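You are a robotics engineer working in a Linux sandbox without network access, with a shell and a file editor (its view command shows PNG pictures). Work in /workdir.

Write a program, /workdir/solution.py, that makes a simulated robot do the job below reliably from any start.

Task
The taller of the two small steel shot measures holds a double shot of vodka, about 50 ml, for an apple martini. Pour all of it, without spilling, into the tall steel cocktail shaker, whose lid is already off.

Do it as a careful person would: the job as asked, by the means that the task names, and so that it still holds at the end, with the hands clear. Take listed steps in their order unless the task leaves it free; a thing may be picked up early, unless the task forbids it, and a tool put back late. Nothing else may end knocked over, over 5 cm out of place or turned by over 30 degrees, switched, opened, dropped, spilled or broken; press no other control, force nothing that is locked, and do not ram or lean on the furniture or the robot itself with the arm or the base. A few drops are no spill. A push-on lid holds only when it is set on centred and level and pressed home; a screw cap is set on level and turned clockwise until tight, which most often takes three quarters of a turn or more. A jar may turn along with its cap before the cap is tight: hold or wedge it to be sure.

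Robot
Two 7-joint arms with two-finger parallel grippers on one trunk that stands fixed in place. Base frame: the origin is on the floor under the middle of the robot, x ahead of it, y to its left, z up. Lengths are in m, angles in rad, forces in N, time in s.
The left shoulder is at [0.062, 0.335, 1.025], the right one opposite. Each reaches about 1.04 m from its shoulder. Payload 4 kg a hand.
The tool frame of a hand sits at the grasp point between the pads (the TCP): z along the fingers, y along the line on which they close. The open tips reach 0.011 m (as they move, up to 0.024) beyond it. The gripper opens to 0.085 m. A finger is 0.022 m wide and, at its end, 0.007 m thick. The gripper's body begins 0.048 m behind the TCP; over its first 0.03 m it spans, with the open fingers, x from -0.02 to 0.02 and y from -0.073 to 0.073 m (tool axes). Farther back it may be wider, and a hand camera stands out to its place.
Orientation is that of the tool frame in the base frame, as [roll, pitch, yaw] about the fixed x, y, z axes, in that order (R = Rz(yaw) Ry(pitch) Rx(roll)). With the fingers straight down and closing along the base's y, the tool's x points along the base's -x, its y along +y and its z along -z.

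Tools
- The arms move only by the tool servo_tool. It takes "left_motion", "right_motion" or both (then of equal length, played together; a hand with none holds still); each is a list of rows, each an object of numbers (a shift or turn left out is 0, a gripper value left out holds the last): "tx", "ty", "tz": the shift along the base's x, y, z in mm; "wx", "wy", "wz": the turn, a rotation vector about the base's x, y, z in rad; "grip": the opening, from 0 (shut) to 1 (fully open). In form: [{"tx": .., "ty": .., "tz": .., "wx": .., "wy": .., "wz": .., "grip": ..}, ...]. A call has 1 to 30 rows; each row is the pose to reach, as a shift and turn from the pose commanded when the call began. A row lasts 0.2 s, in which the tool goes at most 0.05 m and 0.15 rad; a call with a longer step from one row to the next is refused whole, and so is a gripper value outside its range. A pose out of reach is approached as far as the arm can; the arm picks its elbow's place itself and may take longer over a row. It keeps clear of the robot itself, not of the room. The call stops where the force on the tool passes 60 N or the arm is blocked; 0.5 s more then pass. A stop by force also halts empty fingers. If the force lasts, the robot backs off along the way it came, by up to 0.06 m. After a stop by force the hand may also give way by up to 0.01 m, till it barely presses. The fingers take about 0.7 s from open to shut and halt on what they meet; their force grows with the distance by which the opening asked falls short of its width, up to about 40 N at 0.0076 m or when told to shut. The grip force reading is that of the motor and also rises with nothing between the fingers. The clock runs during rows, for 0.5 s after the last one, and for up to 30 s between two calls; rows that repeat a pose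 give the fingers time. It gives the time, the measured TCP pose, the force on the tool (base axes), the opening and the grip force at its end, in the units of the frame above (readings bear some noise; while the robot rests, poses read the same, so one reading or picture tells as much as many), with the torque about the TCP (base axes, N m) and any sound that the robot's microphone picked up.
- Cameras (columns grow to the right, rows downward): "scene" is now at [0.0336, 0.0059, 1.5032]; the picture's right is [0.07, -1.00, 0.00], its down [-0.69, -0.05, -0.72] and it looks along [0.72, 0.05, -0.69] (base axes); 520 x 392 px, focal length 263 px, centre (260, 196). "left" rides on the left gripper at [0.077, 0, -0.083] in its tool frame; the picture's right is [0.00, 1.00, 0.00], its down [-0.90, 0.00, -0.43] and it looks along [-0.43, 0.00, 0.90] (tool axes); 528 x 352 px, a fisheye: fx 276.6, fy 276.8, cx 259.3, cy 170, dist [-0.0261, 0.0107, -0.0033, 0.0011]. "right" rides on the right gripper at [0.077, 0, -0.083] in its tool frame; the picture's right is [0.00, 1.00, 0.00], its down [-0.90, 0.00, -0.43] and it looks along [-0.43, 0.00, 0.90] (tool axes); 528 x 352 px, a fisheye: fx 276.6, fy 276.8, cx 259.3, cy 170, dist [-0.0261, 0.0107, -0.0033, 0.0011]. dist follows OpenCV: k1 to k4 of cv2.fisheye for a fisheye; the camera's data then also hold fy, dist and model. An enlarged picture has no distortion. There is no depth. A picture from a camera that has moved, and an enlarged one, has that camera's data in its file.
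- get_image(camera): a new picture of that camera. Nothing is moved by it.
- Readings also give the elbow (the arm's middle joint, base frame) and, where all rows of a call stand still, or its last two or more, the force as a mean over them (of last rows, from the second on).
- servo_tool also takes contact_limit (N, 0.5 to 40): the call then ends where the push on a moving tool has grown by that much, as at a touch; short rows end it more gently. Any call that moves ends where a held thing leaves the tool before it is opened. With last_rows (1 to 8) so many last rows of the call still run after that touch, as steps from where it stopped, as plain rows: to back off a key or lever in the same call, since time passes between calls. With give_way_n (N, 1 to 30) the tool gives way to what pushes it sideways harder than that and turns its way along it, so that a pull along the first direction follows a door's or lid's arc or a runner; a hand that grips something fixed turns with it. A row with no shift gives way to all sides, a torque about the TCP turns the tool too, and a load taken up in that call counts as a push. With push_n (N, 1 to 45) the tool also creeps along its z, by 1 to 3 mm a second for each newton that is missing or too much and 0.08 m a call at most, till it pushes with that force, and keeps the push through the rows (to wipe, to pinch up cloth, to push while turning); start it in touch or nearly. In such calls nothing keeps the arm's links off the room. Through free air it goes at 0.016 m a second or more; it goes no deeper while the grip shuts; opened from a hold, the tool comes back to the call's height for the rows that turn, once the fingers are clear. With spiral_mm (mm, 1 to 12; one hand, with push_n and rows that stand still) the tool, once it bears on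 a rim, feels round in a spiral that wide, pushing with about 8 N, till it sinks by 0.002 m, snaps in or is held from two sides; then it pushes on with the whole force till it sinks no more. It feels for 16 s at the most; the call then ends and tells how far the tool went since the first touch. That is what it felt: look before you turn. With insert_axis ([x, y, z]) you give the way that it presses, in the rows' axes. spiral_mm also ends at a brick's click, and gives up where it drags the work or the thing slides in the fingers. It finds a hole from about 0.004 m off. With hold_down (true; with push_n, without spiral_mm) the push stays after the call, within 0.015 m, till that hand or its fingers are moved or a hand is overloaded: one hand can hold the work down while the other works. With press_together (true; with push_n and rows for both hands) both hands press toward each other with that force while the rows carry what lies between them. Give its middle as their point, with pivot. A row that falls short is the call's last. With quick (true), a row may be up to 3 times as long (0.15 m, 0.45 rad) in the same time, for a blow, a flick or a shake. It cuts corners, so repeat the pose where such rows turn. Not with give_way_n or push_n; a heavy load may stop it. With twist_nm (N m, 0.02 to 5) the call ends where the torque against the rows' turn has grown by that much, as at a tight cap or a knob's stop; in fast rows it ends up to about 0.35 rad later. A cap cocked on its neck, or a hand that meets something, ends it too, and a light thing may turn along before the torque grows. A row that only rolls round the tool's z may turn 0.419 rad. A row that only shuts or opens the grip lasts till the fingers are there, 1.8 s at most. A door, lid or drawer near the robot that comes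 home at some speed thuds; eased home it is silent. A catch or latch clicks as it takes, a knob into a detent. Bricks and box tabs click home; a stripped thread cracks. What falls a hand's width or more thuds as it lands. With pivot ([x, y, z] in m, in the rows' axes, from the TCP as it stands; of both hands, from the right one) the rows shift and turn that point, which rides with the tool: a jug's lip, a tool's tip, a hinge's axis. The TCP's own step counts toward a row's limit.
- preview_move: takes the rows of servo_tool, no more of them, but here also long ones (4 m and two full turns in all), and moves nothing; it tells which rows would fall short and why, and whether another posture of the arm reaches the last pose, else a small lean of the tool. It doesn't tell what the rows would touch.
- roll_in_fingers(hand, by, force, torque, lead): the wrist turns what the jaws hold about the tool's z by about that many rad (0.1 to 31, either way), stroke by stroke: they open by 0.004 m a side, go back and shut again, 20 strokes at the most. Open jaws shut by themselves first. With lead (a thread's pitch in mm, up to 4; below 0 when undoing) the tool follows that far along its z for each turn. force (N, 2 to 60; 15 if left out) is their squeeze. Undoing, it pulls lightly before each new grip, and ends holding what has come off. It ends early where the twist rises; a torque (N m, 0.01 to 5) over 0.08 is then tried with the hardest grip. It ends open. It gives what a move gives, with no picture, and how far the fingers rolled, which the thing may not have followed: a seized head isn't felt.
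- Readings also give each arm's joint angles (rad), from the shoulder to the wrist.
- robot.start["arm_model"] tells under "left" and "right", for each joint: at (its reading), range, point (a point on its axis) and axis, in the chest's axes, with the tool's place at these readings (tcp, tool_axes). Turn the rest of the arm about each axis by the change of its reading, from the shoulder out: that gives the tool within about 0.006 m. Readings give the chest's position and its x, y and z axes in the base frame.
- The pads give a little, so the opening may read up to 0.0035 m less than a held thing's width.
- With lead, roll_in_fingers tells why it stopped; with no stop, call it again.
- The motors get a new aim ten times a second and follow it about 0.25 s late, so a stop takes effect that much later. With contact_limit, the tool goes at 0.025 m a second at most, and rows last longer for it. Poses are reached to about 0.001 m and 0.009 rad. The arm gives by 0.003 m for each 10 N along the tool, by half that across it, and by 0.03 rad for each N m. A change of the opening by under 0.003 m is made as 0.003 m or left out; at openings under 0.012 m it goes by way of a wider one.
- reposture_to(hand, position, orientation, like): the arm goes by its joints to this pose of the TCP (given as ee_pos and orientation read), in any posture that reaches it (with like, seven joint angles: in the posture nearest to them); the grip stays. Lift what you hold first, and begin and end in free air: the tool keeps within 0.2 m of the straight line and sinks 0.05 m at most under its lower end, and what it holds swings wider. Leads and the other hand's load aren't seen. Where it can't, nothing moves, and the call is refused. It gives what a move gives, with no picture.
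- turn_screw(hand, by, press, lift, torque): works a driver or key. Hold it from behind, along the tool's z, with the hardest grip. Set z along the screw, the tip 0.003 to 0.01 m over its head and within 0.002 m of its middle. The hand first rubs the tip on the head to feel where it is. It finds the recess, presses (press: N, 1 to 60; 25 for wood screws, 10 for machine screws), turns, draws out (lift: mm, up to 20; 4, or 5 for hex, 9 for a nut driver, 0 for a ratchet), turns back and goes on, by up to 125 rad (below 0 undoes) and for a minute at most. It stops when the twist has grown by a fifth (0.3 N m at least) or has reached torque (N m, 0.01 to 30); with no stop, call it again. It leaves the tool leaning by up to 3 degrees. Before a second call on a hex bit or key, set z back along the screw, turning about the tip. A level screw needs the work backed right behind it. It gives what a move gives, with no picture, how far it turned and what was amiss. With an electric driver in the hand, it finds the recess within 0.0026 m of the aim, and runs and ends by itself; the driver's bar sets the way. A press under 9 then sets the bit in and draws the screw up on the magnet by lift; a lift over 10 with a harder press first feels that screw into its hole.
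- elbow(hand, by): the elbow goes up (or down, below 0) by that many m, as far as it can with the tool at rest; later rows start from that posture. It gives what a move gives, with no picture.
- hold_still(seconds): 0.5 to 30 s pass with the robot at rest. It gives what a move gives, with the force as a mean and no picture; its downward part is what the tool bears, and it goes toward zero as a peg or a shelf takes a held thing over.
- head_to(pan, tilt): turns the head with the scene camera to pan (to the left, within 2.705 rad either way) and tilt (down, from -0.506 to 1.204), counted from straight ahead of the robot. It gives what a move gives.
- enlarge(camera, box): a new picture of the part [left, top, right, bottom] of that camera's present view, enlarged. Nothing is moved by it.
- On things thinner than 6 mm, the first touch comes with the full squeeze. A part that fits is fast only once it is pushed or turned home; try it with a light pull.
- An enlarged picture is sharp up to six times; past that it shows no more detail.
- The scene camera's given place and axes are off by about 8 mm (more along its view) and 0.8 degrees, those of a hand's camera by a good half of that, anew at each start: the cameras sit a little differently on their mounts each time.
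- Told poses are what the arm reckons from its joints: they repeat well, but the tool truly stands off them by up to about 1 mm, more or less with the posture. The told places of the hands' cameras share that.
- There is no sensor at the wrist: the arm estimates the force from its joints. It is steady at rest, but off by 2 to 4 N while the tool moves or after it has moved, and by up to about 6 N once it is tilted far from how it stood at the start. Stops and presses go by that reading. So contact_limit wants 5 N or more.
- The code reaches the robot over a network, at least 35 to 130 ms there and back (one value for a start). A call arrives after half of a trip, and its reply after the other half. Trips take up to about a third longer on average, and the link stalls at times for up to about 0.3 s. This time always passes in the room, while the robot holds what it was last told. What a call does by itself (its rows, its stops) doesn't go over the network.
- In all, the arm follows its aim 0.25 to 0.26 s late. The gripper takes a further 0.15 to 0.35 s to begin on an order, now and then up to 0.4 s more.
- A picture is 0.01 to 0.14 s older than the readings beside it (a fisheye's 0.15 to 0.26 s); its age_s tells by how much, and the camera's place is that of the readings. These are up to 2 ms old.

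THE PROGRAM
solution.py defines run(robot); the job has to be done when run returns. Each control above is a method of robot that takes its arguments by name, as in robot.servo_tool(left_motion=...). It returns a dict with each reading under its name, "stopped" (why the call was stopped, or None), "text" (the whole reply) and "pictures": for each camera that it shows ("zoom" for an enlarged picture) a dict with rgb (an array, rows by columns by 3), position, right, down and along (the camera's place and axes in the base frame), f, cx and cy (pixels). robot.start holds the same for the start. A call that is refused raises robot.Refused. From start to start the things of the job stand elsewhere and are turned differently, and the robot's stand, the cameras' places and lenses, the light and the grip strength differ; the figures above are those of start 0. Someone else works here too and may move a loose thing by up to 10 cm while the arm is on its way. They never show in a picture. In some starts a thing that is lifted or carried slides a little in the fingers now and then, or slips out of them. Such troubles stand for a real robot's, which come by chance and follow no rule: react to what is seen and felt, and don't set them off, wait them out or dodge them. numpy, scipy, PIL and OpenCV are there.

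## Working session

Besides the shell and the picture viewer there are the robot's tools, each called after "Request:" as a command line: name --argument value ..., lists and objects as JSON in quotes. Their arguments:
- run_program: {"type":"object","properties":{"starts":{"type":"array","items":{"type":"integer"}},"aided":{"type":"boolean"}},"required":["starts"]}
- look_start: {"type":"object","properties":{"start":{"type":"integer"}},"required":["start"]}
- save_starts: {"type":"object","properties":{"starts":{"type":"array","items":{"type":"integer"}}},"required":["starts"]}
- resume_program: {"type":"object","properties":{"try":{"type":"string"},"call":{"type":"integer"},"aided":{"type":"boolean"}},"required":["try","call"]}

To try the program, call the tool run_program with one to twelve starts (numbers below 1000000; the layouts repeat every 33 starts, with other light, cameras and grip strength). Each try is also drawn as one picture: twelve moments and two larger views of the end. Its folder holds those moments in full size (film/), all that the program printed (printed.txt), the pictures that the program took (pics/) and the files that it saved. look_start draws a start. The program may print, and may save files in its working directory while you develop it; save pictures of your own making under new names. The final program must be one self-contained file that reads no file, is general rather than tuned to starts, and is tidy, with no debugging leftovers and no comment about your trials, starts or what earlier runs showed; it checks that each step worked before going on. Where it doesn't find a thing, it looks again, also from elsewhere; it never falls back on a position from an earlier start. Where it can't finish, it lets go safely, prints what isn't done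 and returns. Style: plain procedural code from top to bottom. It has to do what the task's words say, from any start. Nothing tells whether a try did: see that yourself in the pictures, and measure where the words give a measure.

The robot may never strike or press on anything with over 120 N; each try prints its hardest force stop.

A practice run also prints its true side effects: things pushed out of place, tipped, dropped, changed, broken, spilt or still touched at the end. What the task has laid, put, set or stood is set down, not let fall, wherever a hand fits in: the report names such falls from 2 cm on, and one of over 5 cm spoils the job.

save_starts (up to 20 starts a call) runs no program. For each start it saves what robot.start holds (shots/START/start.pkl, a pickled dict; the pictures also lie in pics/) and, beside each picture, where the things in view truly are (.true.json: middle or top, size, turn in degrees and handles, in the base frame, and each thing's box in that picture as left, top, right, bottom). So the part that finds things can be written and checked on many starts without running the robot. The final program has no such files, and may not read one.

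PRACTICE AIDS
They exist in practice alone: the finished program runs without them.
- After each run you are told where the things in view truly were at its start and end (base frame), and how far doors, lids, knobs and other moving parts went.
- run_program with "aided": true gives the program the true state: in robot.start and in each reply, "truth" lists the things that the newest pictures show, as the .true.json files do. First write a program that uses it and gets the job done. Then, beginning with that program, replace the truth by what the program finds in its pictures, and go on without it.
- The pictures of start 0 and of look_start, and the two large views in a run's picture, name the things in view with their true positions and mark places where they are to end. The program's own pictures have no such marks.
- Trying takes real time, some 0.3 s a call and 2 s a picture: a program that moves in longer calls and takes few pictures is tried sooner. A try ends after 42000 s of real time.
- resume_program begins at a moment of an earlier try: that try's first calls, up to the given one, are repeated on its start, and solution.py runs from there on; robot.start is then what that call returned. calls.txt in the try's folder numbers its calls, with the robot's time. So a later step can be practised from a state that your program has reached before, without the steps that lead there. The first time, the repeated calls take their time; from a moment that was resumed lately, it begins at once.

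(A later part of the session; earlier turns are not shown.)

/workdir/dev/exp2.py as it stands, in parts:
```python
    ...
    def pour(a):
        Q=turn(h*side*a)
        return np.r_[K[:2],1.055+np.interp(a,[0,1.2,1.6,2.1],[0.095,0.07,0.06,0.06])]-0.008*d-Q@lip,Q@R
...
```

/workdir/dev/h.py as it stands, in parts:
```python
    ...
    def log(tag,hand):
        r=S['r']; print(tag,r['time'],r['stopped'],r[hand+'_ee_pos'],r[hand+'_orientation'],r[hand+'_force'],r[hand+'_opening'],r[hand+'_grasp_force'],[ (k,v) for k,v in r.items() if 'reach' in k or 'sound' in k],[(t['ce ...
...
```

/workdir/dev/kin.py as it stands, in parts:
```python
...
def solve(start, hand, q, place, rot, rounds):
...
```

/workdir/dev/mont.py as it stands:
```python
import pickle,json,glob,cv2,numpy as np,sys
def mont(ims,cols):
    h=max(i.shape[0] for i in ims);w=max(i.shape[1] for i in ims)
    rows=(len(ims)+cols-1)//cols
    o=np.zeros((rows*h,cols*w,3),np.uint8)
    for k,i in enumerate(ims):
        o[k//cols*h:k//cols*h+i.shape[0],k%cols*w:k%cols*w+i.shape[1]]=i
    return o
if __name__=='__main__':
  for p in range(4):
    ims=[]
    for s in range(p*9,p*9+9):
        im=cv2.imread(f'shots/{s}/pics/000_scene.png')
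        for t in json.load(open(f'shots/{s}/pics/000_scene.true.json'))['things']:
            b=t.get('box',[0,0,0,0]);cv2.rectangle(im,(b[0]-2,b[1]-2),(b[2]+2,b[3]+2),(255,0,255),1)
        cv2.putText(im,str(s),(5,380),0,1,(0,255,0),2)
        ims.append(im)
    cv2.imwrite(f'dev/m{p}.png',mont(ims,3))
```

View /workdir/dev/v.png

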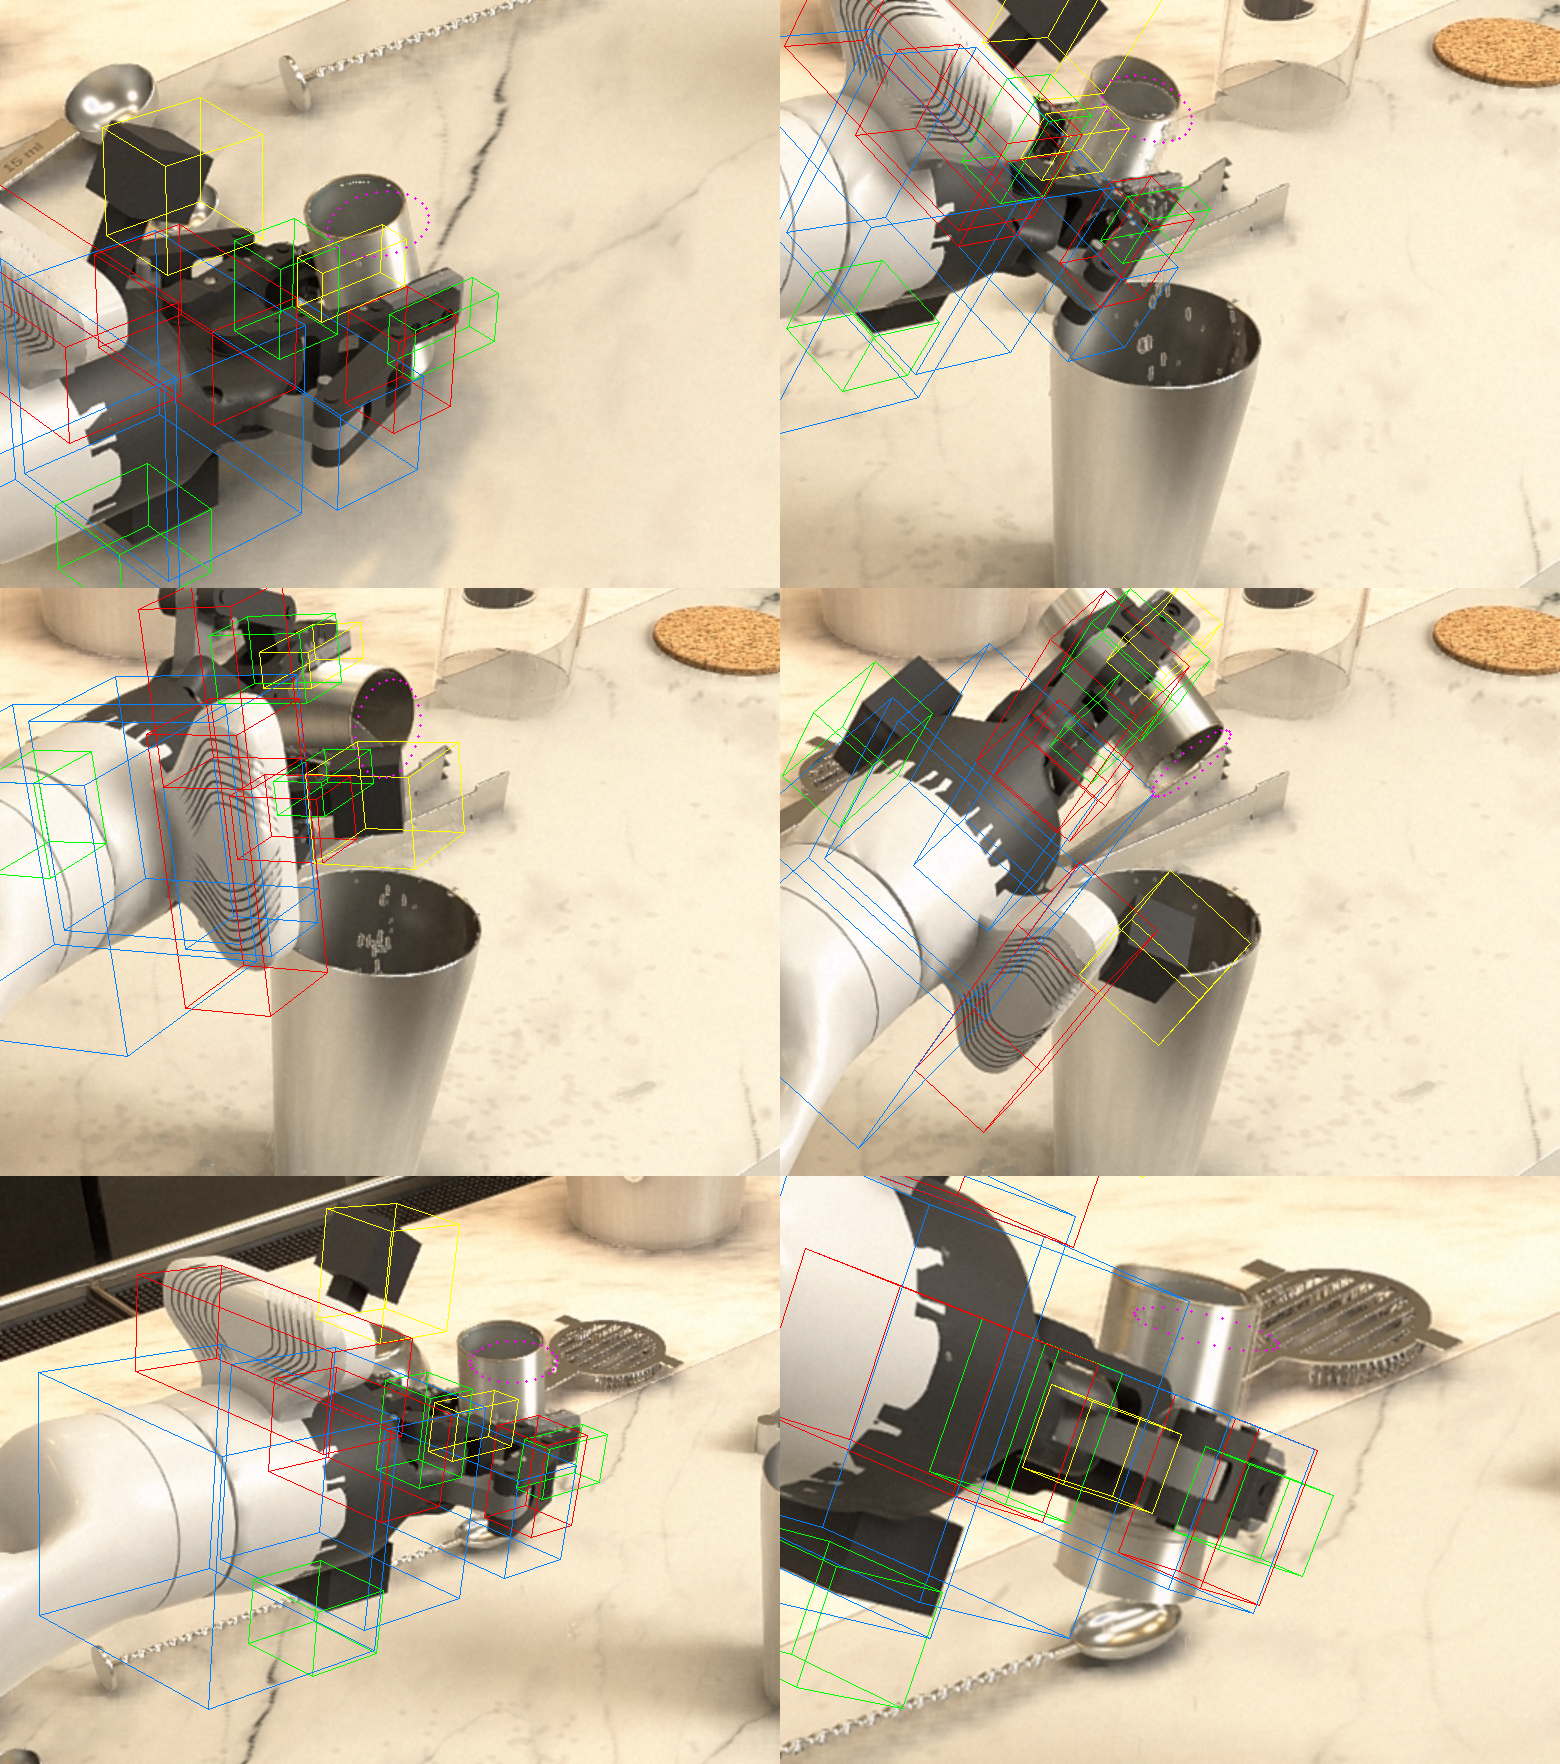

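```bash
cd /workdir && mkdir -p src && cat > src/a_head.py <<'E'
"""Pour the double shot measure into the open cocktail shaker, then stand the measure back.

Both vessels are found by fitting their outlines to the pictures. One hand takes the measure
from the side, tips it over the shaker in a direction that keeps the stream off the fingers,
and sets it down where it stood. Lengths are in m, angles in rad. A pose is (place, rotation).
"""
import itertools

import cv2
import numpy as np
from scipy import ndimage
from scipy.spatial.transform import Rotation

UP = np.array([0.0, 0.0, 1.0])
HANDS = ("left", "right")

WORKTOP = 0.92
MEASURE = {"name": "double measure", "height": 0.076, "mouth": 0.0184, "foot": 0.0184}
SHAKER = {"name": "shaker", "height": 0.135, "mouth": 0.043, "foot": 0.031}

FULL_OPENING = 0.085
GRIP_HEIGHT = 0.042     # of the pads' middle over the measure's foot
GRIP_AHEAD = 0.008      # of the measure's axis beyond the TCP
CARRY_GAP = 0.022       # between the carried measure's foot and the shaker's rim
POUR_GAP = 0.010        # between the shaker and anything that moves during the pour
FULL_TILT = np.radians(115)


E
cat > src/b_geom.py <<'E'
# ---------------------------------------------------------------- geometry

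def unit(v):
    return v / np.maximum(np.linalg.norm(v, axis=-1, keepdims=True), 1e-12)


def turn(vector):
    return Rotation.from_rotvec(vector).as_matrix()


def turn_between(first, second):
    return Rotation.from_matrix(second @ np.swapaxes(first, -1, -2)).as_rotvec()


def bearing(v):
    return np.arctan2(v[1], v[0])


def wrapped(angle):
    return (angle + np.pi) % (2 * np.pi) - np.pi


def apart(a, b):
    """Distance between two places as seen from above."""
    return np.linalg.norm((a - b)[..., :2], axis=-1)


def eased(part):
    return (1 - np.cos(np.pi * np.clip(part, 0, 1))) / 2


def facing(heading, pitch):
    """Tool rotation with the camera on top and the fingers along a heading, pitched down."""
    return turn(UP * heading) @ turn([0, pitch, 0]) @ np.array([[0, 0, 1.0], [0, -1, 0], [1, 0, 0]])


def part_way(first, second, part):
    return first[0] + part * (second[0] - first[0]), turn(part * turn_between(first[1], second[1])) @ first[1]


def hand_balls(opening, held=None):
    """Balls (x, y, z, radius; tool frame) that cover the hand, the wrist and a held measure."""
    half = opening / 2
    balls = [(0, 0, -0.078, 0.036), (0.083, 0, -0.096, 0.024), (-0.044, 0, -0.1, 0.025), (-0.044, 0, -0.12, 0.025)]
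    balls += [(0, 0, z, 0.048) for z in (-0.12, -0.16, -0.21, -0.26, -0.31)]
    balls += [(0.056, y, -0.153, 0.027) for y in (-0.03, 0, 0.03)]
    for side in (1, -1):
        balls += [(0, side * (half + 0.006), z - 0.2 * opening, 0.014) for z in (0.02, 0.008, -0.004)]
        balls += [(0, side * (half + 0.011), -0.022 - 0.2 * opening, 0.021),
                  (0, side * (half / 2 + 0.034), -0.05, 0.02), (0, side * 0.052, -0.064, 0.022)]
    if held is not None:
        foot, axis = held
        balls += [(*(foot + z * axis), 0.021) for z in np.linspace(0.01, MEASURE["height"] - 0.01, 5)]
    return np.array(balls)


def shaker_gap(centres, radii, shaker):
    """Least distance from balls to the shaker, taken as a solid; its place is the middle of its foot."""
    height = centres[..., 2] - shaker[2]
    wall = np.interp(height, [0, SHAKER["height"]], [SHAKER["foot"], SHAKER["mouth"]])
    out, over = apart(centres, shaker) - wall, height - SHAKER["height"]
    return (np.hypot(np.maximum(out, 0), np.maximum(over, 0)) - radii).min(-1)


def hand_gap(pose, balls, shaker):
    return shaker_gap(pose[0] + balls[:, :3] @ pose[1].T, balls[:, 3], shaker)


def in_tool(pose, foot, axis=UP):
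    """The measure's foot and axis in the tool frame."""
    return (foot - pose[0]) @ pose[1], axis @ pose[1]


def holding(held, heading, tilt=0.0, lip=0.0):
    """Tool rotation that tilts the held measure toward a point of its rim, and that point (tool frame).

    lip counts round the rim from the point farthest from the wrist. The fingers keep the heading.
    """
    foot, axis = held
    ahead = unit(UP - axis[2] * axis)
    outward = np.cos(lip) * ahead + np.sin(lip) * np.cross(axis, ahead)
    up = np.cos(tilt) * axis - np.sin(tilt) * outward
    level = unit(UP - up[2] * up)
    rotation = turn(UP * heading) @ np.array([level, np.cross(up, level), up])
    return rotation, foot + MEASURE["height"] * axis + MEASURE["mouth"] * outward, outward


def standing(held, heading, foot):
    """Tool pose at which the held measure is upright with its foot at a place."""
    rotation = holding(held, heading)[0]
    return foot - rotation @ held[0], rotation


def approach_poses(foot, heading, pitch):
    """Tool poses on the way to a standing measure: above it, just before it and around it."""
    rotation = facing(heading, pitch)
    ahead = np.array([np.cos(heading), np.sin(heading), 0])
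    around = foot + GRIP_HEIGHT * UP - GRIP_AHEAD * rotation[:, 2]
    return [(around - 0.06 * ahead + 0.19 * UP, rotation), (around - 0.05 * ahead + 0.03 * UP, rotation),
            (around, rotation)]


def waiting_pose(held, heading, lip, shaker):
    """Tool pose beside the shaker's mouth, from which the hand's camera sees past the measure."""
    way = np.array([np.cos(heading + lip), np.sin(heading + lip), 0])
    return standing(held, heading, shaker - 0.07 * way + (SHAKER["height"] + CARRY_GAP) * UP)


def pouring_pose(held, heading, lip, shaker, tilt):
    """Tool pose with the measure's lip over the shaker's mouth, as low as the hand allows."""
    rotation, spout, outward = holding(held, heading, tilt, lip)
    way = rotation @ (np.cos(tilt) * outward + np.sin(tilt) * held[1])
    lead = np.interp(np.degrees(tilt), [0, 30, 60, 90], [0.012, 0.012, 0.0, -0.004])
    place = shaker + SHAKER["height"] * UP + lead * way - rotation @ spout
    balls = hand_balls(2 * MEASURE["foot"], held)
    rises = np.arange(0.02, 0.16, 0.001)
    gaps = shaker_gap(place + balls[:, :3] @ rotation.T + rises[:, None, None] * UP, balls[:, 3], shaker)
    return place + np.max(rises[gaps < POUR_GAP], initial=rises[0]) * UP, rotation


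E
cat > src/c_plan.py <<'E'
# ---------------------------------------------------------------- arm model and planning

def arm_at(start, hand, joints):
    """TCP places, tool rotations, joint points and joint axes for rows of joint angles."""
    model = start["arm_model"][hand]
    joints = np.atleast_2d(joints)
    rotation = np.tile(np.transpose(start["chest axes"]), (len(joints), 1, 1))
    shift = np.tile(start["chest position"], (len(joints), 1))
    points, axes = [], []
    for k in range(7):
        points.append(rotation @ model["point"][k] + shift)
        axes.append(rotation @ model["axis"][k])
        rotation = turn(axes[k] * (joints[:, k:k + 1] - model["at"][k])) @ rotation
        shift = points[k] - rotation @ model["point"][k]
    tool = rotation @ np.transpose(model["tool_axes"])
    return rotation @ model["tcp"] + shift, tool, np.stack(points, 1), np.stack(axes, 1)


def arm_toward(start, hand, joints, places, rotations, rounds):
    """Damped least-squares steps toward one pose for each row of joints; also what each still misses."""
    low, high = np.transpose(start["arm_model"][hand]["range"])
    for _ in range(rounds):
        place, tool, points, axes = arm_at(start, hand, joints)
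        miss = np.hstack([places - place, 0.3 * turn_between(tool, rotations)])
        slope = np.concatenate([np.cross(axes, place[:, None] - points), 0.3 * axes], 2)
        step = (slope @ np.linalg.solve(slope.transpose(0, 2, 1) @ slope + 1e-4 * np.eye(6), miss[..., None]))[..., 0]
        joints = np.clip(joints + step / np.maximum(1, np.abs(step).max(1, keepdims=True) / 0.4), low, high)
    return joints, np.linalg.norm(miss, axis=1), points


def folded(start, hand, direction):
    """Joint angles with the hand high, close to its shoulder and on the given side of it."""
    return np.array([direction * start["arm_model"][hand]["axis"][0][2], 0, 0, 1.25, 0, 1.7, 0])


def shoulder_of(start, hand):
    return np.array(start["chest position"]) + start["arm_model"][hand]["point"][1]


def carry_poses(pose, held, heading, lip, shaker):
    """Tool poses from a lifted measure to the end of its pour."""
    waiting = waiting_pose(held, heading, lip, shaker)
    poses = [part_way(pose, waiting, part) for part in (0.2, 0.4, 0.6, 0.8, 1)]
    return poses + [pouring_pose(held, heading, lip, shaker, tilt) for tilt in np.linspace(0, FULL_TILT, 9)]


def trace(start, hand, joints, paths, shaker):
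    """Follow one path of poses from each row of joints: the cost (infinite if it fails) and the last joints."""
    low, high = np.transpose(start["arm_model"][hand]["range"])
    worst, travel = np.zeros(len(paths)), np.zeros(len(paths))
    for poses in zip(*paths):
        places, rotations = map(np.array, zip(*poses))
        after, miss, points = arm_toward(start, hand, joints, places, rotations, 5)
        step = np.abs(after - joints).max(1)
        room = np.minimum(after - low, high - after).min(1)
        forearm = points[:, 3, None] + np.linspace(0, 1, 6)[:, None] * (points[:, 5] - points[:, 3])[:, None]
        fails = ((miss > 0.002) | (room < 0.03) | (step > 0.9) | (shaker_gap(forearm, 0.055, shaker) < 0.03)
                 | (forearm[..., 2].min(1) < shaker[2] + 0.1) | (apart(forearm, np.zeros(3)).min(1) < 0.2))
        strain = (4 * np.maximum(0.35 - room, 0) + 3 * np.maximum(0.75 - after[:, 3], 0)
                  + 3 * np.maximum(0.35 - np.abs(after[:, 5]), 0))
        worst = np.maximum(worst, np.where(fails, np.inf, strain))
        travel += step ** 2
        joints = after
    return worst + 0.5 * travel, joints


def pour_plans(start, hand, joints, pose, held, shaker):
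    """Ways to pour from a lifted pose, as (cost, heading, lip), the best first."""
    ways = list(itertools.product(bearing(shaker - shoulder_of(start, hand)) + np.radians(np.arange(-72, 73, 12)),
                                  np.radians([40, -40, 55, -55, 70, -70])))
    costs, _ = trace(start, hand, np.tile(joints, (len(ways), 1)),
                     [carry_poses(pose, held, *way, shaker) for way in ways], shaker)
    return sorted((cost + 3 * abs(lip), heading, lip) for cost, (heading, lip) in zip(costs, ways) if cost < np.inf)


def grip_plans(start, hand, measure, shaker):
    """Ways to take the measure with a hand and lift it, the best first."""
    shoulder = shoulder_of(start, hand)
    balls = hand_balls(FULL_OPENING)
    plans, paths, seeds = [], [], []
    for aside, pitch in itertools.product(np.radians(np.arange(-90, 91, 10)), np.radians([20, 32])):
        heading = bearing(measure) + aside
        above, before, around = approach_poses(measure, heading, pitch)
        lifted = (around[0] + (SHAKER["height"] + CARRY_GAP) * UP, around[1])
        path = [part_way(above, before, part) for part in (0, 0.25, 0.5, 0.75, 1)]
        path += [part_way(around, lifted, part) for part in (0, 0.25, 0.5, 0.75, 1)]
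        gap = min(hand_gap(pose, balls, shaker) for pose in path)
        if gap > 0.008:
            cost = 0.5 * aside ** 2 + 3 * pitch + 60 * max(0.045 - gap, 0)
            plans.append({"hand": hand, "heading": heading, "pitch": pitch, "cost": cost,
                          "lifted": lifted, "held": in_tool(around, measure)})
            paths.append(path)
            wrist = above[0] - 0.31 * above[1][:, 2]
            seeds.append([folded(start, hand, bearing(wrist - shoulder))[0], 0.4, 0, 1.9, 0, -0.6, 0])
    if not plans:
        return []
    places, rotations = map(np.array, zip(*[path[0] for path in paths]))
    first, _, _ = arm_toward(start, hand, np.array(seeds), places, rotations, 30)
    costs, last = trace(start, hand, first, paths, shaker)
    for plan, cost, joints, end in zip(plans, costs, first, last):
        plan.update(cost=plan["cost"] + cost, joints=joints, lifted_joints=end)
    return sorted((plan for plan in plans if plan["cost"] < np.inf), key=lambda plan: plan["cost"])


def whole_plans(start, measure, shaker):
    """Grips of either hand from which a pour follows, the best first."""
    plans = []
    for hand in HANDS:
        for plan in grip_plans(start, hand, measure, shaker)[:6]:
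            pours = pour_plans(start, hand, plan["lifted_joints"], plan["lifted"], plan["held"], shaker)
            if pours:
                plans.append(dict(plan, cost=plan["cost"] + pours[0][0], pours=pours))
    return sorted(plans, key=lambda plan: plan["cost"])


E
cat > dev/tplan.py <<'E'
import pickle,json,glob,time,sys
exec(''.join(open(f'src/{f}.py').read() for f in ('a_head','b_geom','c_plan')))
def truth(s):
    T={}
    for f in glob.glob(f'shots/{s}/pics/*.true.json'):
        for t in json.load(open(f))['things']: T[t['name']]=np.r_[t['centre'][:2],.92]
    return T['double shot measure'],T['cocktail shaker']
np.set_printoptions(precision=2,suppress=True)
if __name__=='__main__':
  for s in range(33):
    d=pickle.load(open(f'shots/{s}/start.pkl','rb'));M,K=truth(s)
    t=time.time();P=whole_plans(d,M,K)
    if not P: print(s,'NONE');continue
    p=P[0]
    gap=min(hand_gap(part_way(a,b,f),hand_balls(.085),K) for a,b in itertools.pairwise(approach_poses(M,p['heading'],p['pitch'])) for f in np.linspace(0,1,9))
    print(s,len(P),p['hand'],'cost %.2f head %.0f pitch %.0f pour %.0f lip %.0f gap %.3f'%(p['cost'],*np.degrees([p['heading'],p['pitch'],*p['pours'][0][1:]]),gap),p['joints'],'%.1fs'%(time.time()-t))
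E
python3 dev/tplan.py
```

```text
0 12 right cost 4.82 head 40 pitch 20 pour 7 lip 40 gap 0.240 [ 1.08  0.37  0.3   1.73 -0.33 -0.17  0.19] 3.9s
1 6 right cost 4.14 head -53 pitch 20 pour -73 lip -40 gap 0.113 [ 1.18  0.29  0.54  1.88 -2.01 -1.32  1.06] 3.9s
2 11 right cost 5.03 head 58 pitch 20 pour 39 lip -55 gap 0.076 [-0.22  1.24 -1.71  1.07  1.18  0.64  0.16] 3.9s
3 12 right cost 5.22 head 28 pitch 20 pour 14 lip 40 gap 0.177 [ 1.26  0.12  0.41  2.08 -0.98 -0.4   0.77] 4.0s
4 12 right cost 5.53 head 27 pitch 20 pour -10 lip 55 gap 0.264 [ 1.18  0.16  0.42  2.03 -0.88 -0.35  0.68] 3.8s
5 6 right cost 4.91 head 67 pitch 20 pour 28 lip 40 gap 0.134 [-1.05  0.26 -0.54  1.93  2.05 -1.42 -1.01] 4.1s
6 12 right cost 4.44 head -0 pitch 20 pour 33 lip -40 gap 0.112 [ 1.1   0.2   0.54  1.99 -1.33 -0.51  0.97] 4.1s
7 2 right cost 5.91 head 57 pitch 20 pour 1 lip 40 gap 0.232 [-1.46  0.11 -0.52  2.1   2.11 -1.62 -0.88] 2.8s
8 8 right cost 6.99 head -6 pitch 20 pour 32 lip -70 gap 0.043 [ 0.93  0.83  0.41  0.94 -2.24 -0.71  1.76] 3.8s
9 12 right cost 4.82 head 35 pitch 20 pour 13 lip 40 gap 0.098 [ 1.04  0.35  0.34  1.76 -0.39 -0.18  0.24] 4.0s
10 7 left cost 3.96 head -46 pitch 20 pour -77 lip 40 gap 0.085 [-0.42  1.25 -1.74  1.04  1.16  0.66  0.21] 2.4s
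11 3 right cost 6.51 head 52 pitch 20 pour 25 lip 40 gap 0.147 [-1.68  0.06 -0.52  2.15  2.18 -1.72 -0.81] 2.9s
12 10 right cost 6.47 head 18 pitch 20 pour 44 lip -70 gap 0.158 [ 0.84  0.27  0.37  1.89 -0.54 -0.24  0.38] 4.0s
13 6 right cost 4.75 head 64 pitch 20 pour 8 lip 40 gap 0.219 [-0.86  0.26 -0.53  1.93  1.93 -1.23 -1.06] 4.1s
14 12 right cost 4.69 head 78 pitch 32 pour 61 lip -40 gap 0.157 [ 0.05  1.03 -1.61  1.21  1.02  0.77  0.05] 3.9s
15 12 right cost 5.83 head 42 pitch 20 pour 17 lip -55 gap 0.205 [ 0.4   0.37 -0.26  1.73  0.31 -0.18 -0.19] 3.7s
16 9 right cost 4.77 head 70 pitch 32 pour 63 lip -40 gap 0.173 [-0.13  0.98 -1.6   1.32  1.04  0.72 -0.05] 3.9s
17 12 right cost 4.39 head 21 pitch 20 pour 22 lip -40 gap 0.080 [ 1.03  0.18  0.4   2.01 -0.81 -0.32  0.62] 3.6s
18 11 right cost 4.80 head 41 pitch 20 pour 9 lip 40 gap 0.216 [ 1.19  0.31  0.35  1.83 -0.45 -0.21  0.3 ] 3.6s
19 12 left cost 4.56 head 31 pitch 20 pour 16 lip 40 gap 0.068 [ 1.18  0.31  0.55  1.86 -1.84 -1.    1.13] 3.6s
20 12 right cost 5.35 head 29 pitch 20 pour 6 lip 55 gap 0.257 [ 1.21  0.17  0.42  2.02 -0.85 -0.33  0.65] 3.7s
21 12 right cost 4.53 head 3 pitch 20 pour 2 lip 40 gap 0.051 [ 1.14  0.27  0.61  1.92 -1.31 -0.42  0.95] 3.7s
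22 6 right cost 5.51 head -74 pitch 32 pour -45 lip -40 gap 0.436 [ 1.29  0.17  0.54  1.81 -2.35 -1.71  1.  ] 3.8s
23 10 right cost 5.63 head 36 pitch 20 pour 7 lip 55 gap 0.317 [ 1.25  0.23  0.41  1.94 -0.69 -0.27  0.51] 3.7s
24 12 right cost 5.92 head 30 pitch 20 pour 5 lip 55 gap 0.205 [ 0.91  0.4   0.3   1.7  -0.33 -0.15  0.18] 3.9s
25 12 left cost 4.59 head -13 pitch 20 pour -32 lip 40 gap 0.076 [ 0.72  0.25  0.35  1.91 -0.51 -0.24  0.36] 3.8s
26 12 right cost 4.99 head 82 pitch 20 pour -4 lip 40 gap 0.118 [ 0.15  0.76 -0.55  1.15  2.21 -0.74 -1.59] 4.1s
27 6 right cost 6.06 head -65 pitch 32 pour -23 lip -40 gap 0.362 [ 1.49  0.04  0.5   1.94 -2.34 -1.77  0.92] 3.8s
28 6 right cost 4.79 head -55 pitch 20 pour -102 lip -55 gap 0.351 [ 1.05  0.29  0.54  1.89 -1.96 -1.25  1.08] 3.7s
29 6 right cost 5.44 head -89 pitch 20 pour -53 lip -40 gap 0.452 [ 1.14  0.57  0.63  1.49 -2.42 -1.83  1.05] 3.7s
30 8 left cost 5.31 head -62 pitch 20 pour -37 lip 40 gap 0.064 [-0.41  0.8  -0.54  1.05  2.25 -0.99 -1.57] 2.5s
31 6 right cost 3.92 head -75 pitch 20 pour -86 lip -40 gap 0.055 [ 0.68  0.4   0.57  1.74 -2.02 -1.21  1.15] 1.9s
32 11 right cost 4.90 head 90 pitch 20 pour 64 lip 40 gap 0.055 [-0.02  0.61 -0.59  1.43  2.08 -0.89 -1.37] 3.8s
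```

```bash
cd /workdir && cat > src/d_see.py <<'E'
# ---------------------------------------------------------------- reading pictures

def camera_axes(picture):
    return np.array([picture["right"], picture["down"], picture["along"]])


def project(picture, points):
    x, y, z = np.moveaxis((points - picture["position"]) @ camera_axes(picture).T, -1, 0)
    if picture.get("model") == "fisheye":
        radius = np.maximum(np.hypot(x, y), 1e-9)
        angle = np.arctan2(radius, z)
        scale = angle * np.polyval([*picture["dist"][::-1], 1], angle ** 2) / radius
    else:
        scale = 1 / np.maximum(z, 1e-3)
    return np.stack([picture["cx"] + picture["f"] * scale * x,
                     picture["cy"] + picture.get("fy", picture["f"]) * scale * y], -1) - 0.5


def in_frame(picture, pixels, border=3):
    return np.all((pixels >= border) & (pixels < np.array(picture["rgb"].shape[1::-1]) - border), -1)


def brightness(picture, blur=0.8):
    """Logarithmic grey values, so that contrasts don't depend on the light."""
    grey = picture["rgb"].astype(np.float32).mean(2)
    return cv2.GaussianBlur(np.log(grey + 0.15 * float(np.percentile(grey, 90)) + 1), (0, 0), blur)


def sample(image, pixels):
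    return ndimage.map_coordinates(image, [pixels[..., 1], pixels[..., 0]], order=1, mode="nearest")


def outline(vessel, foot, axis, eye):
    """Points, tangents and part names of a vessel's outline as seen from a place."""
    near = unit(eye - foot - ((eye - foot) @ axis) * axis)
    aside = np.cross(axis, near)
    top = foot + vessel["height"] * axis
    taper = (vessel["mouth"] - vessel["foot"]) / vessel["height"]
    graze = np.arccos(np.clip((vessel["foot"] + taper * ((eye - foot) @ axis)) / ((eye - foot) @ near), -1, 1))
    points, tangents, parts = [], [], []
    for part, middle, angles in (("mouth", top, np.linspace(0, 2 * np.pi, 60, endpoint=False)),
                                 ("foot", foot, np.linspace(-0.9, 0.9, 16) * graze)):
        spokes = np.outer(np.cos(angles), near) + np.outer(np.sin(angles), aside)
        points += list(middle + vessel[part] * spokes)
        tangents += list(np.cross(axis, spokes))
        parts += [part] * len(angles)
    for angle in (graze, -graze):
        spoke = np.cos(angle) * near + np.sin(angle) * aside
        low, high = foot + vessel["foot"] * spoke, top + vessel["mouth"] * spoke
        points += list(np.linspace(low, high, 20)[1:-1])
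        tangents += [unit(high - low)] * 18
        parts += ["wall"] * 18
    return np.array(points), np.array(tangents), np.array(parts)


def finger_outline(opening):
    """Points, tangents and part names (tool frame) of the open pads' edges that face the background."""
    points, tangents = [], []
    for side in (1, -1):
        y = side * opening / 2
        for first, second in (((0.011, y + side * 0.006, FINGER_TIP), (0.011, y + side * 0.001, FINGER_TIP)),
                              ((0.009, y, FINGER_TIP), (-0.006, y, FINGER_TIP)),
                              ((-0.011, y, FINGER_TIP - 0.005), (-0.011, y, FINGER_TIP - 0.03))):
            points += list(np.linspace(first, second, 10))
            tangents += [side * unit(np.subtract(second, first))] * 10
    return np.array(points), np.array(tangents), np.array(["pad"] * len(points))


def behind_balls(eye, points, balls):
    """Which points are hidden from the eye by any of the balls (base frame)."""
    rays, offsets = unit(points - eye), balls[:, :3] - eye
    depth = rays @ offsets.T
    crossed = (offsets ** 2).sum(1) - depth ** 2 < balls[:, 3] ** 2
    return np.any(crossed & (depth > 0.04) & (depth < np.linalg.norm(points - eye, axis=1)[:, None]), 1)


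def fit_edges(picture, model, spread, searches, cover=None):
    """Fit model(values) -> outline to a picture's edges, from values of zero with the given spread.

    searches holds the half-widths (m) in which edges are sought, round by round. Gives the values,
    the share of each part's visible outline that lies on an edge, and the share of it that is visible.
    """
    image = brightness(picture)
    slopes = np.gradient(image)[::-1]
    values, spread = np.zeros(len(spread)), np.array(spread)
    for search in searches:
        points, tangents, parts = model(values)
        pixels = project(picture, points)
        along = unit(project(picture, points + 1e-4 * tangents) - pixels)
        across = along[:, ::-1] * [1, -1]
        seen = in_frame(picture, pixels)
        if cover is not None:
            seen &= ~behind_balls(picture["position"], points, cover)
        per_metre = picture["f"] / np.linalg.norm(points.mean(0) - picture["position"])
        width = max(search * per_metre, 2.0)
        offsets = np.arange(-width - 1, width + 1.1, 0.25)
        strip = (pixels[:, None, None] + offsets[:, None, None] * across[:, None, None]
                 + np.linspace(-2, 2, 5)[:, None] * along[:, None, None])
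        slope = np.stack([sample(s, strip).mean(2) for s in slopes], -1)
        strength = np.abs((slope * across[:, None]).sum(2)) - 1.5 * np.abs((slope * along[:, None]).sum(2))
        peaks = np.zeros_like(strength)
        peaks[:, 1:-1] = (strength[:, 1:-1] > strength[:, :-2]) & (strength[:, 1:-1] >= strength[:, 2:])
        peaks *= np.maximum(strength, 0)
        best = np.argmax(peaks / (peaks + 0.03) * np.exp(-0.5 * (offsets / width) ** 2), 1)
        miss, found = offsets[best], peaks[np.arange(len(best)), best]
        moves = np.stack([((project(picture, model(values + step)[0]) - pixels) * across).sum(1) / 1e-5
                          for step in 1e-5 * np.eye(len(values))], 1)
        change = np.zeros(len(values))
        for scale in np.geomspace(width, max(0.15 * width, 0.7), 6):
            weight = seen * found / (found + 0.02) / (1 + ((miss - moves @ change) / scale) ** 2) ** 2 / 10
            change = np.linalg.solve(moves.T @ (weight[:, None] * moves) + np.diag(spread ** -2),
                                     moves.T @ (weight * miss) - values / spread ** 2)
        values = values + change
    on_edge = (found > 0.007) & (np.abs(miss - moves @ change) < max(0.0008 * per_metre, 1.2))
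    support = {part: (on_edge & seen)[parts == part].sum() / max(seen[parts == part].sum(), 1) for part in set(parts)}
    return values, support, {part: seen[parts == part].mean() for part in set(parts)}


def mouth_places(picture, vessel, middle, span, count):
    """Feet of likely vessels near a place: the picture is redrawn from above and searched for dark mouths."""
    step = vessel["mouth"] / 10
    ticks = np.arange(-span - 12 * step, span + 12 * step, step)
    feet = middle + np.stack([*np.meshgrid(ticks, ticks), np.zeros((len(ticks), len(ticks)))], -1)
    pixels = project(picture, feet + vessel["height"] * UP)
    blur = max(0.4 * step * picture["f"] / np.linalg.norm(middle - picture["position"]), 0.5)
    plan = cv2.GaussianBlur(sample(brightness(picture, blur), pixels), (0, 0), 1.0)
    slopes = np.gradient(plan)[::-1]
    weight = in_frame(picture, pixels) / (np.hypot(*slopes) + 0.03)
    spokes = np.stack(np.meshgrid(np.arange(-12.0, 13), np.arange(-12.0, 13)), -1)
    ring = np.exp(-0.5 * (np.linalg.norm(spokes, axis=2) - 9.8) ** 2 / 0.6 ** 2)
    score = sum(cv2.filter2D(slopes[k] * weight, -1, unit(spokes)[..., k] * ring / ring.sum()) for k in (0, 1))
    peaks = (score == ndimage.maximum_filter(score, 11)) & (score > 0.12)
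    return feet[peaks][np.argsort(-score[peaks])[:count]]


def vessels_in(picture, vessel, middle, span, cover=None, count=6):
    """Upright vessels of this shape within a span of a place, as (quality from 0 to 1, foot), the best first."""
    found = []
    for foot in mouth_places(picture, vessel, middle, span, count):
        shift, support, seen = fit_edges(
            picture, lambda v: outline(vessel, foot + v, UP, picture["position"]),
            [0.02, 0.02, 0.006], vessel["mouth"] * np.array([0.2, 0.15, 0.08, 0.04]), cover)
        shares = np.array([0.4 * seen["mouth"], 0.4 * seen["wall"], 0.2 * seen["foot"]])
        quality = shares @ [support["mouth"], support["wall"], support["foot"]] / max(shares.sum(), 0.15)
        found.append((min(quality, support["mouth"]) * (seen["mouth"] > 0.3), foot + shift))
    return sorted(found, key=lambda item: -item[0])


E
echo 'FINGER_TIP=0.011' >> src/a_head.py
cat > dev/lib.py <<'E'
import pickle,json,glob,time,sys,os
os.chdir('/workdir');sys.path.insert(0,'/workdir/dev')
from mont import mont
exec(''.join(open(f).read() for f in sorted(glob.glob('src/[a-z]_*.py'))))
np.set_printoptions(precision=1,suppress=True,linewidth=200)
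def truth(s):
    T={}
    for f in glob.glob(f'shots/{s%33}/pics/*.true.json'):
        for t in json.load(open(f))['things']: T[t['name']]=np.r_[t['centre'][:2],.92]
    return T['double shot measure'],T['cocktail shaker']
def load(f):
    f=f[:-4] if f.endswith('.png') else f
    c=json.load(open(f+'.json'));c={k:np.array(v) if isinstance(v,list) else v for k,v in c.items()}
    c['rgb']=cv2.imread(f+'.png')[...,::-1].copy();return c
def draw(pic,pts,im=None,col=(0,0,255)):
    im=pic['rgb'][...,::-1].copy() if im is None else im
    for u in project(pic,pts):
        if np.abs(u).max()<5000: cv2.circle(im,tuple(int(round(x*16)) for x in u),16,col,-1,cv2.LINE_AA,4)
    return im
E
cat > dev/t1.py <<'E'
exec(open('dev/lib.py').read())
for s in range(40):
    d=pickle.load(open(f'shots/{s}/start.pkl','rb'));pic=d['pictures']['scene'];pan=d['head pan, tilt'][0]
    o=''
    t=time.time()
    for V,T in zip((MEASURE,SHAKER),truth(s)):
        F=vessels_in(pic,V,np.array([.7*np.cos(pan),.7*np.sin(pan),.92]),.55,count=20)
        k=[i for i,(q,f) in enumerate(F) if apart(f,T)<.05]
        o+=' | '+('rank %d q %.2f err %s'%(k[0],F[k[0]][0],(F[k[0]][1]-T)*1000) if k else 'none')+' other %.2f'%max(q for q,f in F if apart(f,T)>=.05)
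    print(s,o,'%.1f'%(time.time()-t))
E
python3 dev/t1.py
```

```text
0  | rank 0 q 0.89 err [ 8.1 11.8 -0.2] other 0.59 | rank 6 q 0.37 err [12.8 35.7 -0.5] other 0.47 0.7
1  | rank 0 q 0.83 err [10.7 -1.1 -0.3] other 0.56 | rank 0 q 0.83 err [ 9.4 -2.  -0.3] other 0.49 0.7
2  | rank 0 q 0.78 err [ 2.9 -5.9  0.1] other 0.62 | rank 0 q 0.79 err [ 8.4 -9.2 -0.4] other 0.52 0.7
3  | rank 0 q 0.86 err [-7.4 -2.5 -0.3] other 0.65 | rank 0 q 0.86 err [-7.1 -1.2 -0.7] other 0.43 0.7
4  | rank 0 q 0.67 err [-0.6  6.4 -0.2] other 0.59 | rank 0 q 0.95 err [-2.5 11.3 -0.4] other 0.58 0.7
5  | rank 0 q 0.76 err [-7.4  5.6 -0.6] other 0.61 | rank 0 q 0.72 err [-14.5  19.6  -0.3] other 0.57 0.7
6  | rank 0 q 0.72 err [15.1 -8.5 -0.4] other 0.67 | rank 0 q 0.54 err [16.7 -9.  -0. ] other 0.53 0.7
7  | rank 0 q 0.86 err [ 9.9  7.  -0.1] other 0.58 | rank 0 q 0.91 err [13.4 10.7 -0.6] other 0.50 0.7
8  | rank 0 q 0.94 err [-1.3 -8.6 -0.1] other 0.62 | rank 0 q 0.81 err [-1.5 -8.6  0.5] other 0.57 0.7
9  | rank 0 q 0.88 err [ -8.3 -16.2  -0.4] other 0.54 | rank 0 q 0.65 err [ -4.9 -17.6  -0.1] other 0.42 0.8
10  | rank 0 q 0.91 err [-27.    0.5  -0.1] other 0.57 | rank 0 q 0.60 err [-14.3   0.6  -0.2] other 0.48 0.7
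11  | rank 0 q 0.79 err [-16.5   2.6  -0.5] other 0.63 | rank 0 q 0.78 err [-17.3  10.2  -0.1] other 0.50 0.7
12  | rank 0 q 0.71 err [ -3.7 -17.6  -0.3] other 0.50 | rank 0 q 0.68 err [ -5.4 -17.   -0.1] other 0.53 0.7
13  | rank 0 q 0.85 err [-1.6  2.4 -0.3] other 0.62 | rank 9 q 0.31 err [-21.8  -9.4   0. ] other 0.50 0.7
14  | rank 0 q 0.83 err [-27.4   8.9  -0.2] other 0.62 | rank 0 q 1.00 err [-23.7  10.   -0.6] other 0.47 0.7
15  | rank 0 q 0.84 err [17.9  0.5  0.1] other 0.69 | rank 0 q 0.88 err [34.6 -6.9  0.3] other 0.51 0.7
16  | rank 0 q 0.78 err [-5.8  4.6  0.1] other 0.65 | rank 10 q 0.35 err [-32.1  10.2  -0.6] other 0.62 0.7
17  | rank 0 q 0.83 err [-16.6   2.8   0.2] other 0.61 | rank 0 q 0.87 err [-21.3   3.   -0.8] other 0.51 0.7
18  | rank 0 q 0.72 err [ 9.8 11.8  0.1] other 0.60 | rank 1 q 0.47 err [9.2 2.6 0.3] other 0.56 0.7
19  | rank 0 q 0.90 err [20.8 18.1 -0.2] other 0.65 | rank 0 q 0.77 err [23.6 12.7  0.2] other 0.48 0.7
20  | rank 0 q 0.87 err [-11.4  -3.1  -0.4] other 0.65 | rank 0 q 0.98 err [-22.   -5.5  -0.3] other 0.46 0.7
21  | rank 0 q 0.79 err [-13.6  -0.8  -0.2] other 0.56 | rank 0 q 0.89 err [-12.7   0.6  -0.8] other 0.41 0.7
22  | rank 0 q 0.87 err [  2.4 -11.9  -0.4] other 0.56 | none other 0.44 0.7
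23  | rank 0 q 0.92 err [-4.2 14.4 -0.3] other 0.59 | rank 0 q 0.85 err [-20.1  14.8  -0.1] other 0.46 0.7
24  | rank 15 q 0.37 err [-25.5  -3.7   0.1] other 0.66 | rank 0 q 0.96 err [-10.8   4.   -0.8] other 0.51 0.7
25  | rank 0 q 0.85 err [ 7.7 25.8  0. ] other 0.59 | rank 0 q 0.93 err [ 6.1 24.9 -0.5] other 0.52 0.7
26  | rank 0 q 0.66 err [-4.3  2.2 -0.1] other 0.62 | rank 1 q 0.45 err [-3.1  1.7  0. ] other 0.48 0.8
27  | rank 0 q 0.90 err [-7.7 -9.9 -0.4] other 0.64 | rank 0 q 0.52 err [-11.2 -14.2  -0.8] other 0.50 0.7
28  | rank 0 q 0.84 err [13.4 -4.1 -0.3] other 0.50 | none other 0.45 0.8
29  | rank 0 q 0.87 err [-5.8  8.2 -0.2] other 0.63 | none other 0.54 0.7
30  | rank 0 q 0.83 err [ 6.7  4.4 -0.3] other 0.73 | rank 0 q 0.93 err [ 9.   5.  -0.2] other 0.61 0.7
31  | rank 0 q 0.74 err [-6.2  9.3  0.1] other 0.62 | rank 0 q 0.72 err [-2.8 10.3 -0.5] other 0.52 0.7
32  | rank 0 q 0.93 err [-2.3 16.1 -0.5] other 0.69 | rank 7 q 0.37 err [13.6  6.1  0.5] other 0.48 0.7
33  | rank 0 q 0.70 err [ 2.6 -2.1  0.1] other 0.57 | rank 0 q 0.88 err [ 1.3  0.  -0.5] other 0.43 0.7
34  | rank 0 q 0.89 err [ 1.4 -3.9 -0.2] other 0.62 | rank 0 q 0.80 err [-0.1 -4.2 -0.1] other 0.55 0.6
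35  | rank 0 q 0.77 err [14.1 22.7 -0.1] other 0.63 | rank 0 q 0.80 err [18.5 15.7 -0.1] other 0.50 0.7
36  | rank 0 q 0.80 err [ 0.4  6.4 -0.4] other 0.69 | rank 0 q 0.88 err [ 2.8  8.  -0.2] other 0.42 0.7
37  | rank 0 q 0.84 err [-8.4 -0.1 -0.4] other 0.58 | rank 0 q 0.87 err [-6.4 -3.7 -0.1] other 0.59 0.7
38  | rank 0 q 0.73 err [-11.6   0.   -0.4] other 0.62 | rank 0 q 0.68 err [-14.4  12.   -0.4] other 0.50 0.7
39  | rank 0 q 0.70 err [-5.1 15.  -0.3] other 0.64 | rank 0 q 0.88 err [-7.5  9.7 -0.4] other 0.52 0.8
```

```bash
cd /workdir && cat > dev/t2.py <<'E'
exec(open('dev/lib.py').read())
M,K=truth(0)
ims=[]
def big(pic,k=2):
    p=dict(pic);p['rgb']=cv2.resize(pic['rgb'],None,fx=k,fy=k,interpolation=cv2.INTER_CUBIC)
    for a in ('f','fy','cx','cy'):
        if a in p:p[a]=p[a]*k
    return p
for f,p,e in (('010_left',[0.5091,0.2928,1.1268],[-3.119,-1.311,-0.619]),('016_left',[0.6076,0.2249,0.9569],[3.126,-1.307,-0.583])):
    pic=load('runs/004_start0/pics/'+f);R=Rotation.from_euler('xyz',e).as_matrix()
    P,T,N=finger_outline(.0852)
    model=lambda v:(p+(P-v)@R.T,T@R.T,N)
    v,sup,seen=fit_edges(pic,model,[.005]*3,[.008,.004,.002,.001,.0005]);print('fingers',v*1000,sup)
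    F=vessels_in(pic,MEASURE,M,.13);print([(round(q,2),(x-M+R@v)*1000) for q,x in F[:3]])
    b=big(pic,1.5);im=draw(b,model(v)[0]);im=draw(b,outline(MEASURE,F[0][1],UP,pic['position'])[0],im);ims.append(im)
for f,V,T in (('004_start0/pics/013_zoom',MEASURE,M),('003_start0/pics/004_zoom',SHAKER,K),('004_start0/pics/043_zoom',SHAKER,K),('003_start0/pics/001_zoom',MEASURE,M)):
    pic=load('runs/'+f);F=vessels_in(pic,V,T,.13);print([(round(q,2),(x-T)*1000) for q,x in F[:3]])
    b=big(pic,1.2);ims.append(draw(b,outline(V,F[0][1],UP,pic['position'])[0]))
cv2.imwrite('dev/v.png',mont(ims,2))
E
python3 dev/t2.py
```

```text
fingers [-2.  -3.4  6.5] {np.str_('pad'): np.float64(0.5)}
[(np.float64(0.62), array([ 4.5, -4.4, -4.4])), (np.float64(0.27), array([ 83.1, 142. ,  -3.7])), (np.float64(0.2), array([-84.5, -95.3,  -3.4]))]
fingers [-3.4 -1.5  9.5] {np.str_('pad'): np.float64(0.7166666666666667)}
[(np.float64(0.76), array([ 1.2, -2. ,  1.9])), (np.float64(0.27), array([ 1.8, 52.5, -5.5])), (np.float64(0.21), array([62. , 53.9, -6.9]))]
[(np.float64(0.99), array([-8.2,  2.5,  9.1])), (np.float64(0.33), array([-35.1,  84.7,   0.4])), (np.float64(0.22), array([  45.8, -133.3,    0.6]))]
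[(np.float64(0.69), array([10.8, -5.5,  4.9])), (np.float64(0.09), array([-126.5,    1.1,    0.5])), (np.float64(0.07), array([-11.7,  -6.9,   1.4]))]
[(np.float64(0.5), array([8. , 4.1, 0.6])), (np.float64(0.25), array([127.6,   4.9,  -0.7])), (np.float64(0.2), array([-55.1,  17.3,   0.1]))]
[(np.float64(0.8), array([ 8.3, 11. ,  0.2])), (np.float64(0.3), array([ 70.7, 126.7,   0.3])), (np.float64(0.3), array([152.1,  82.6,   0. ]))]
```

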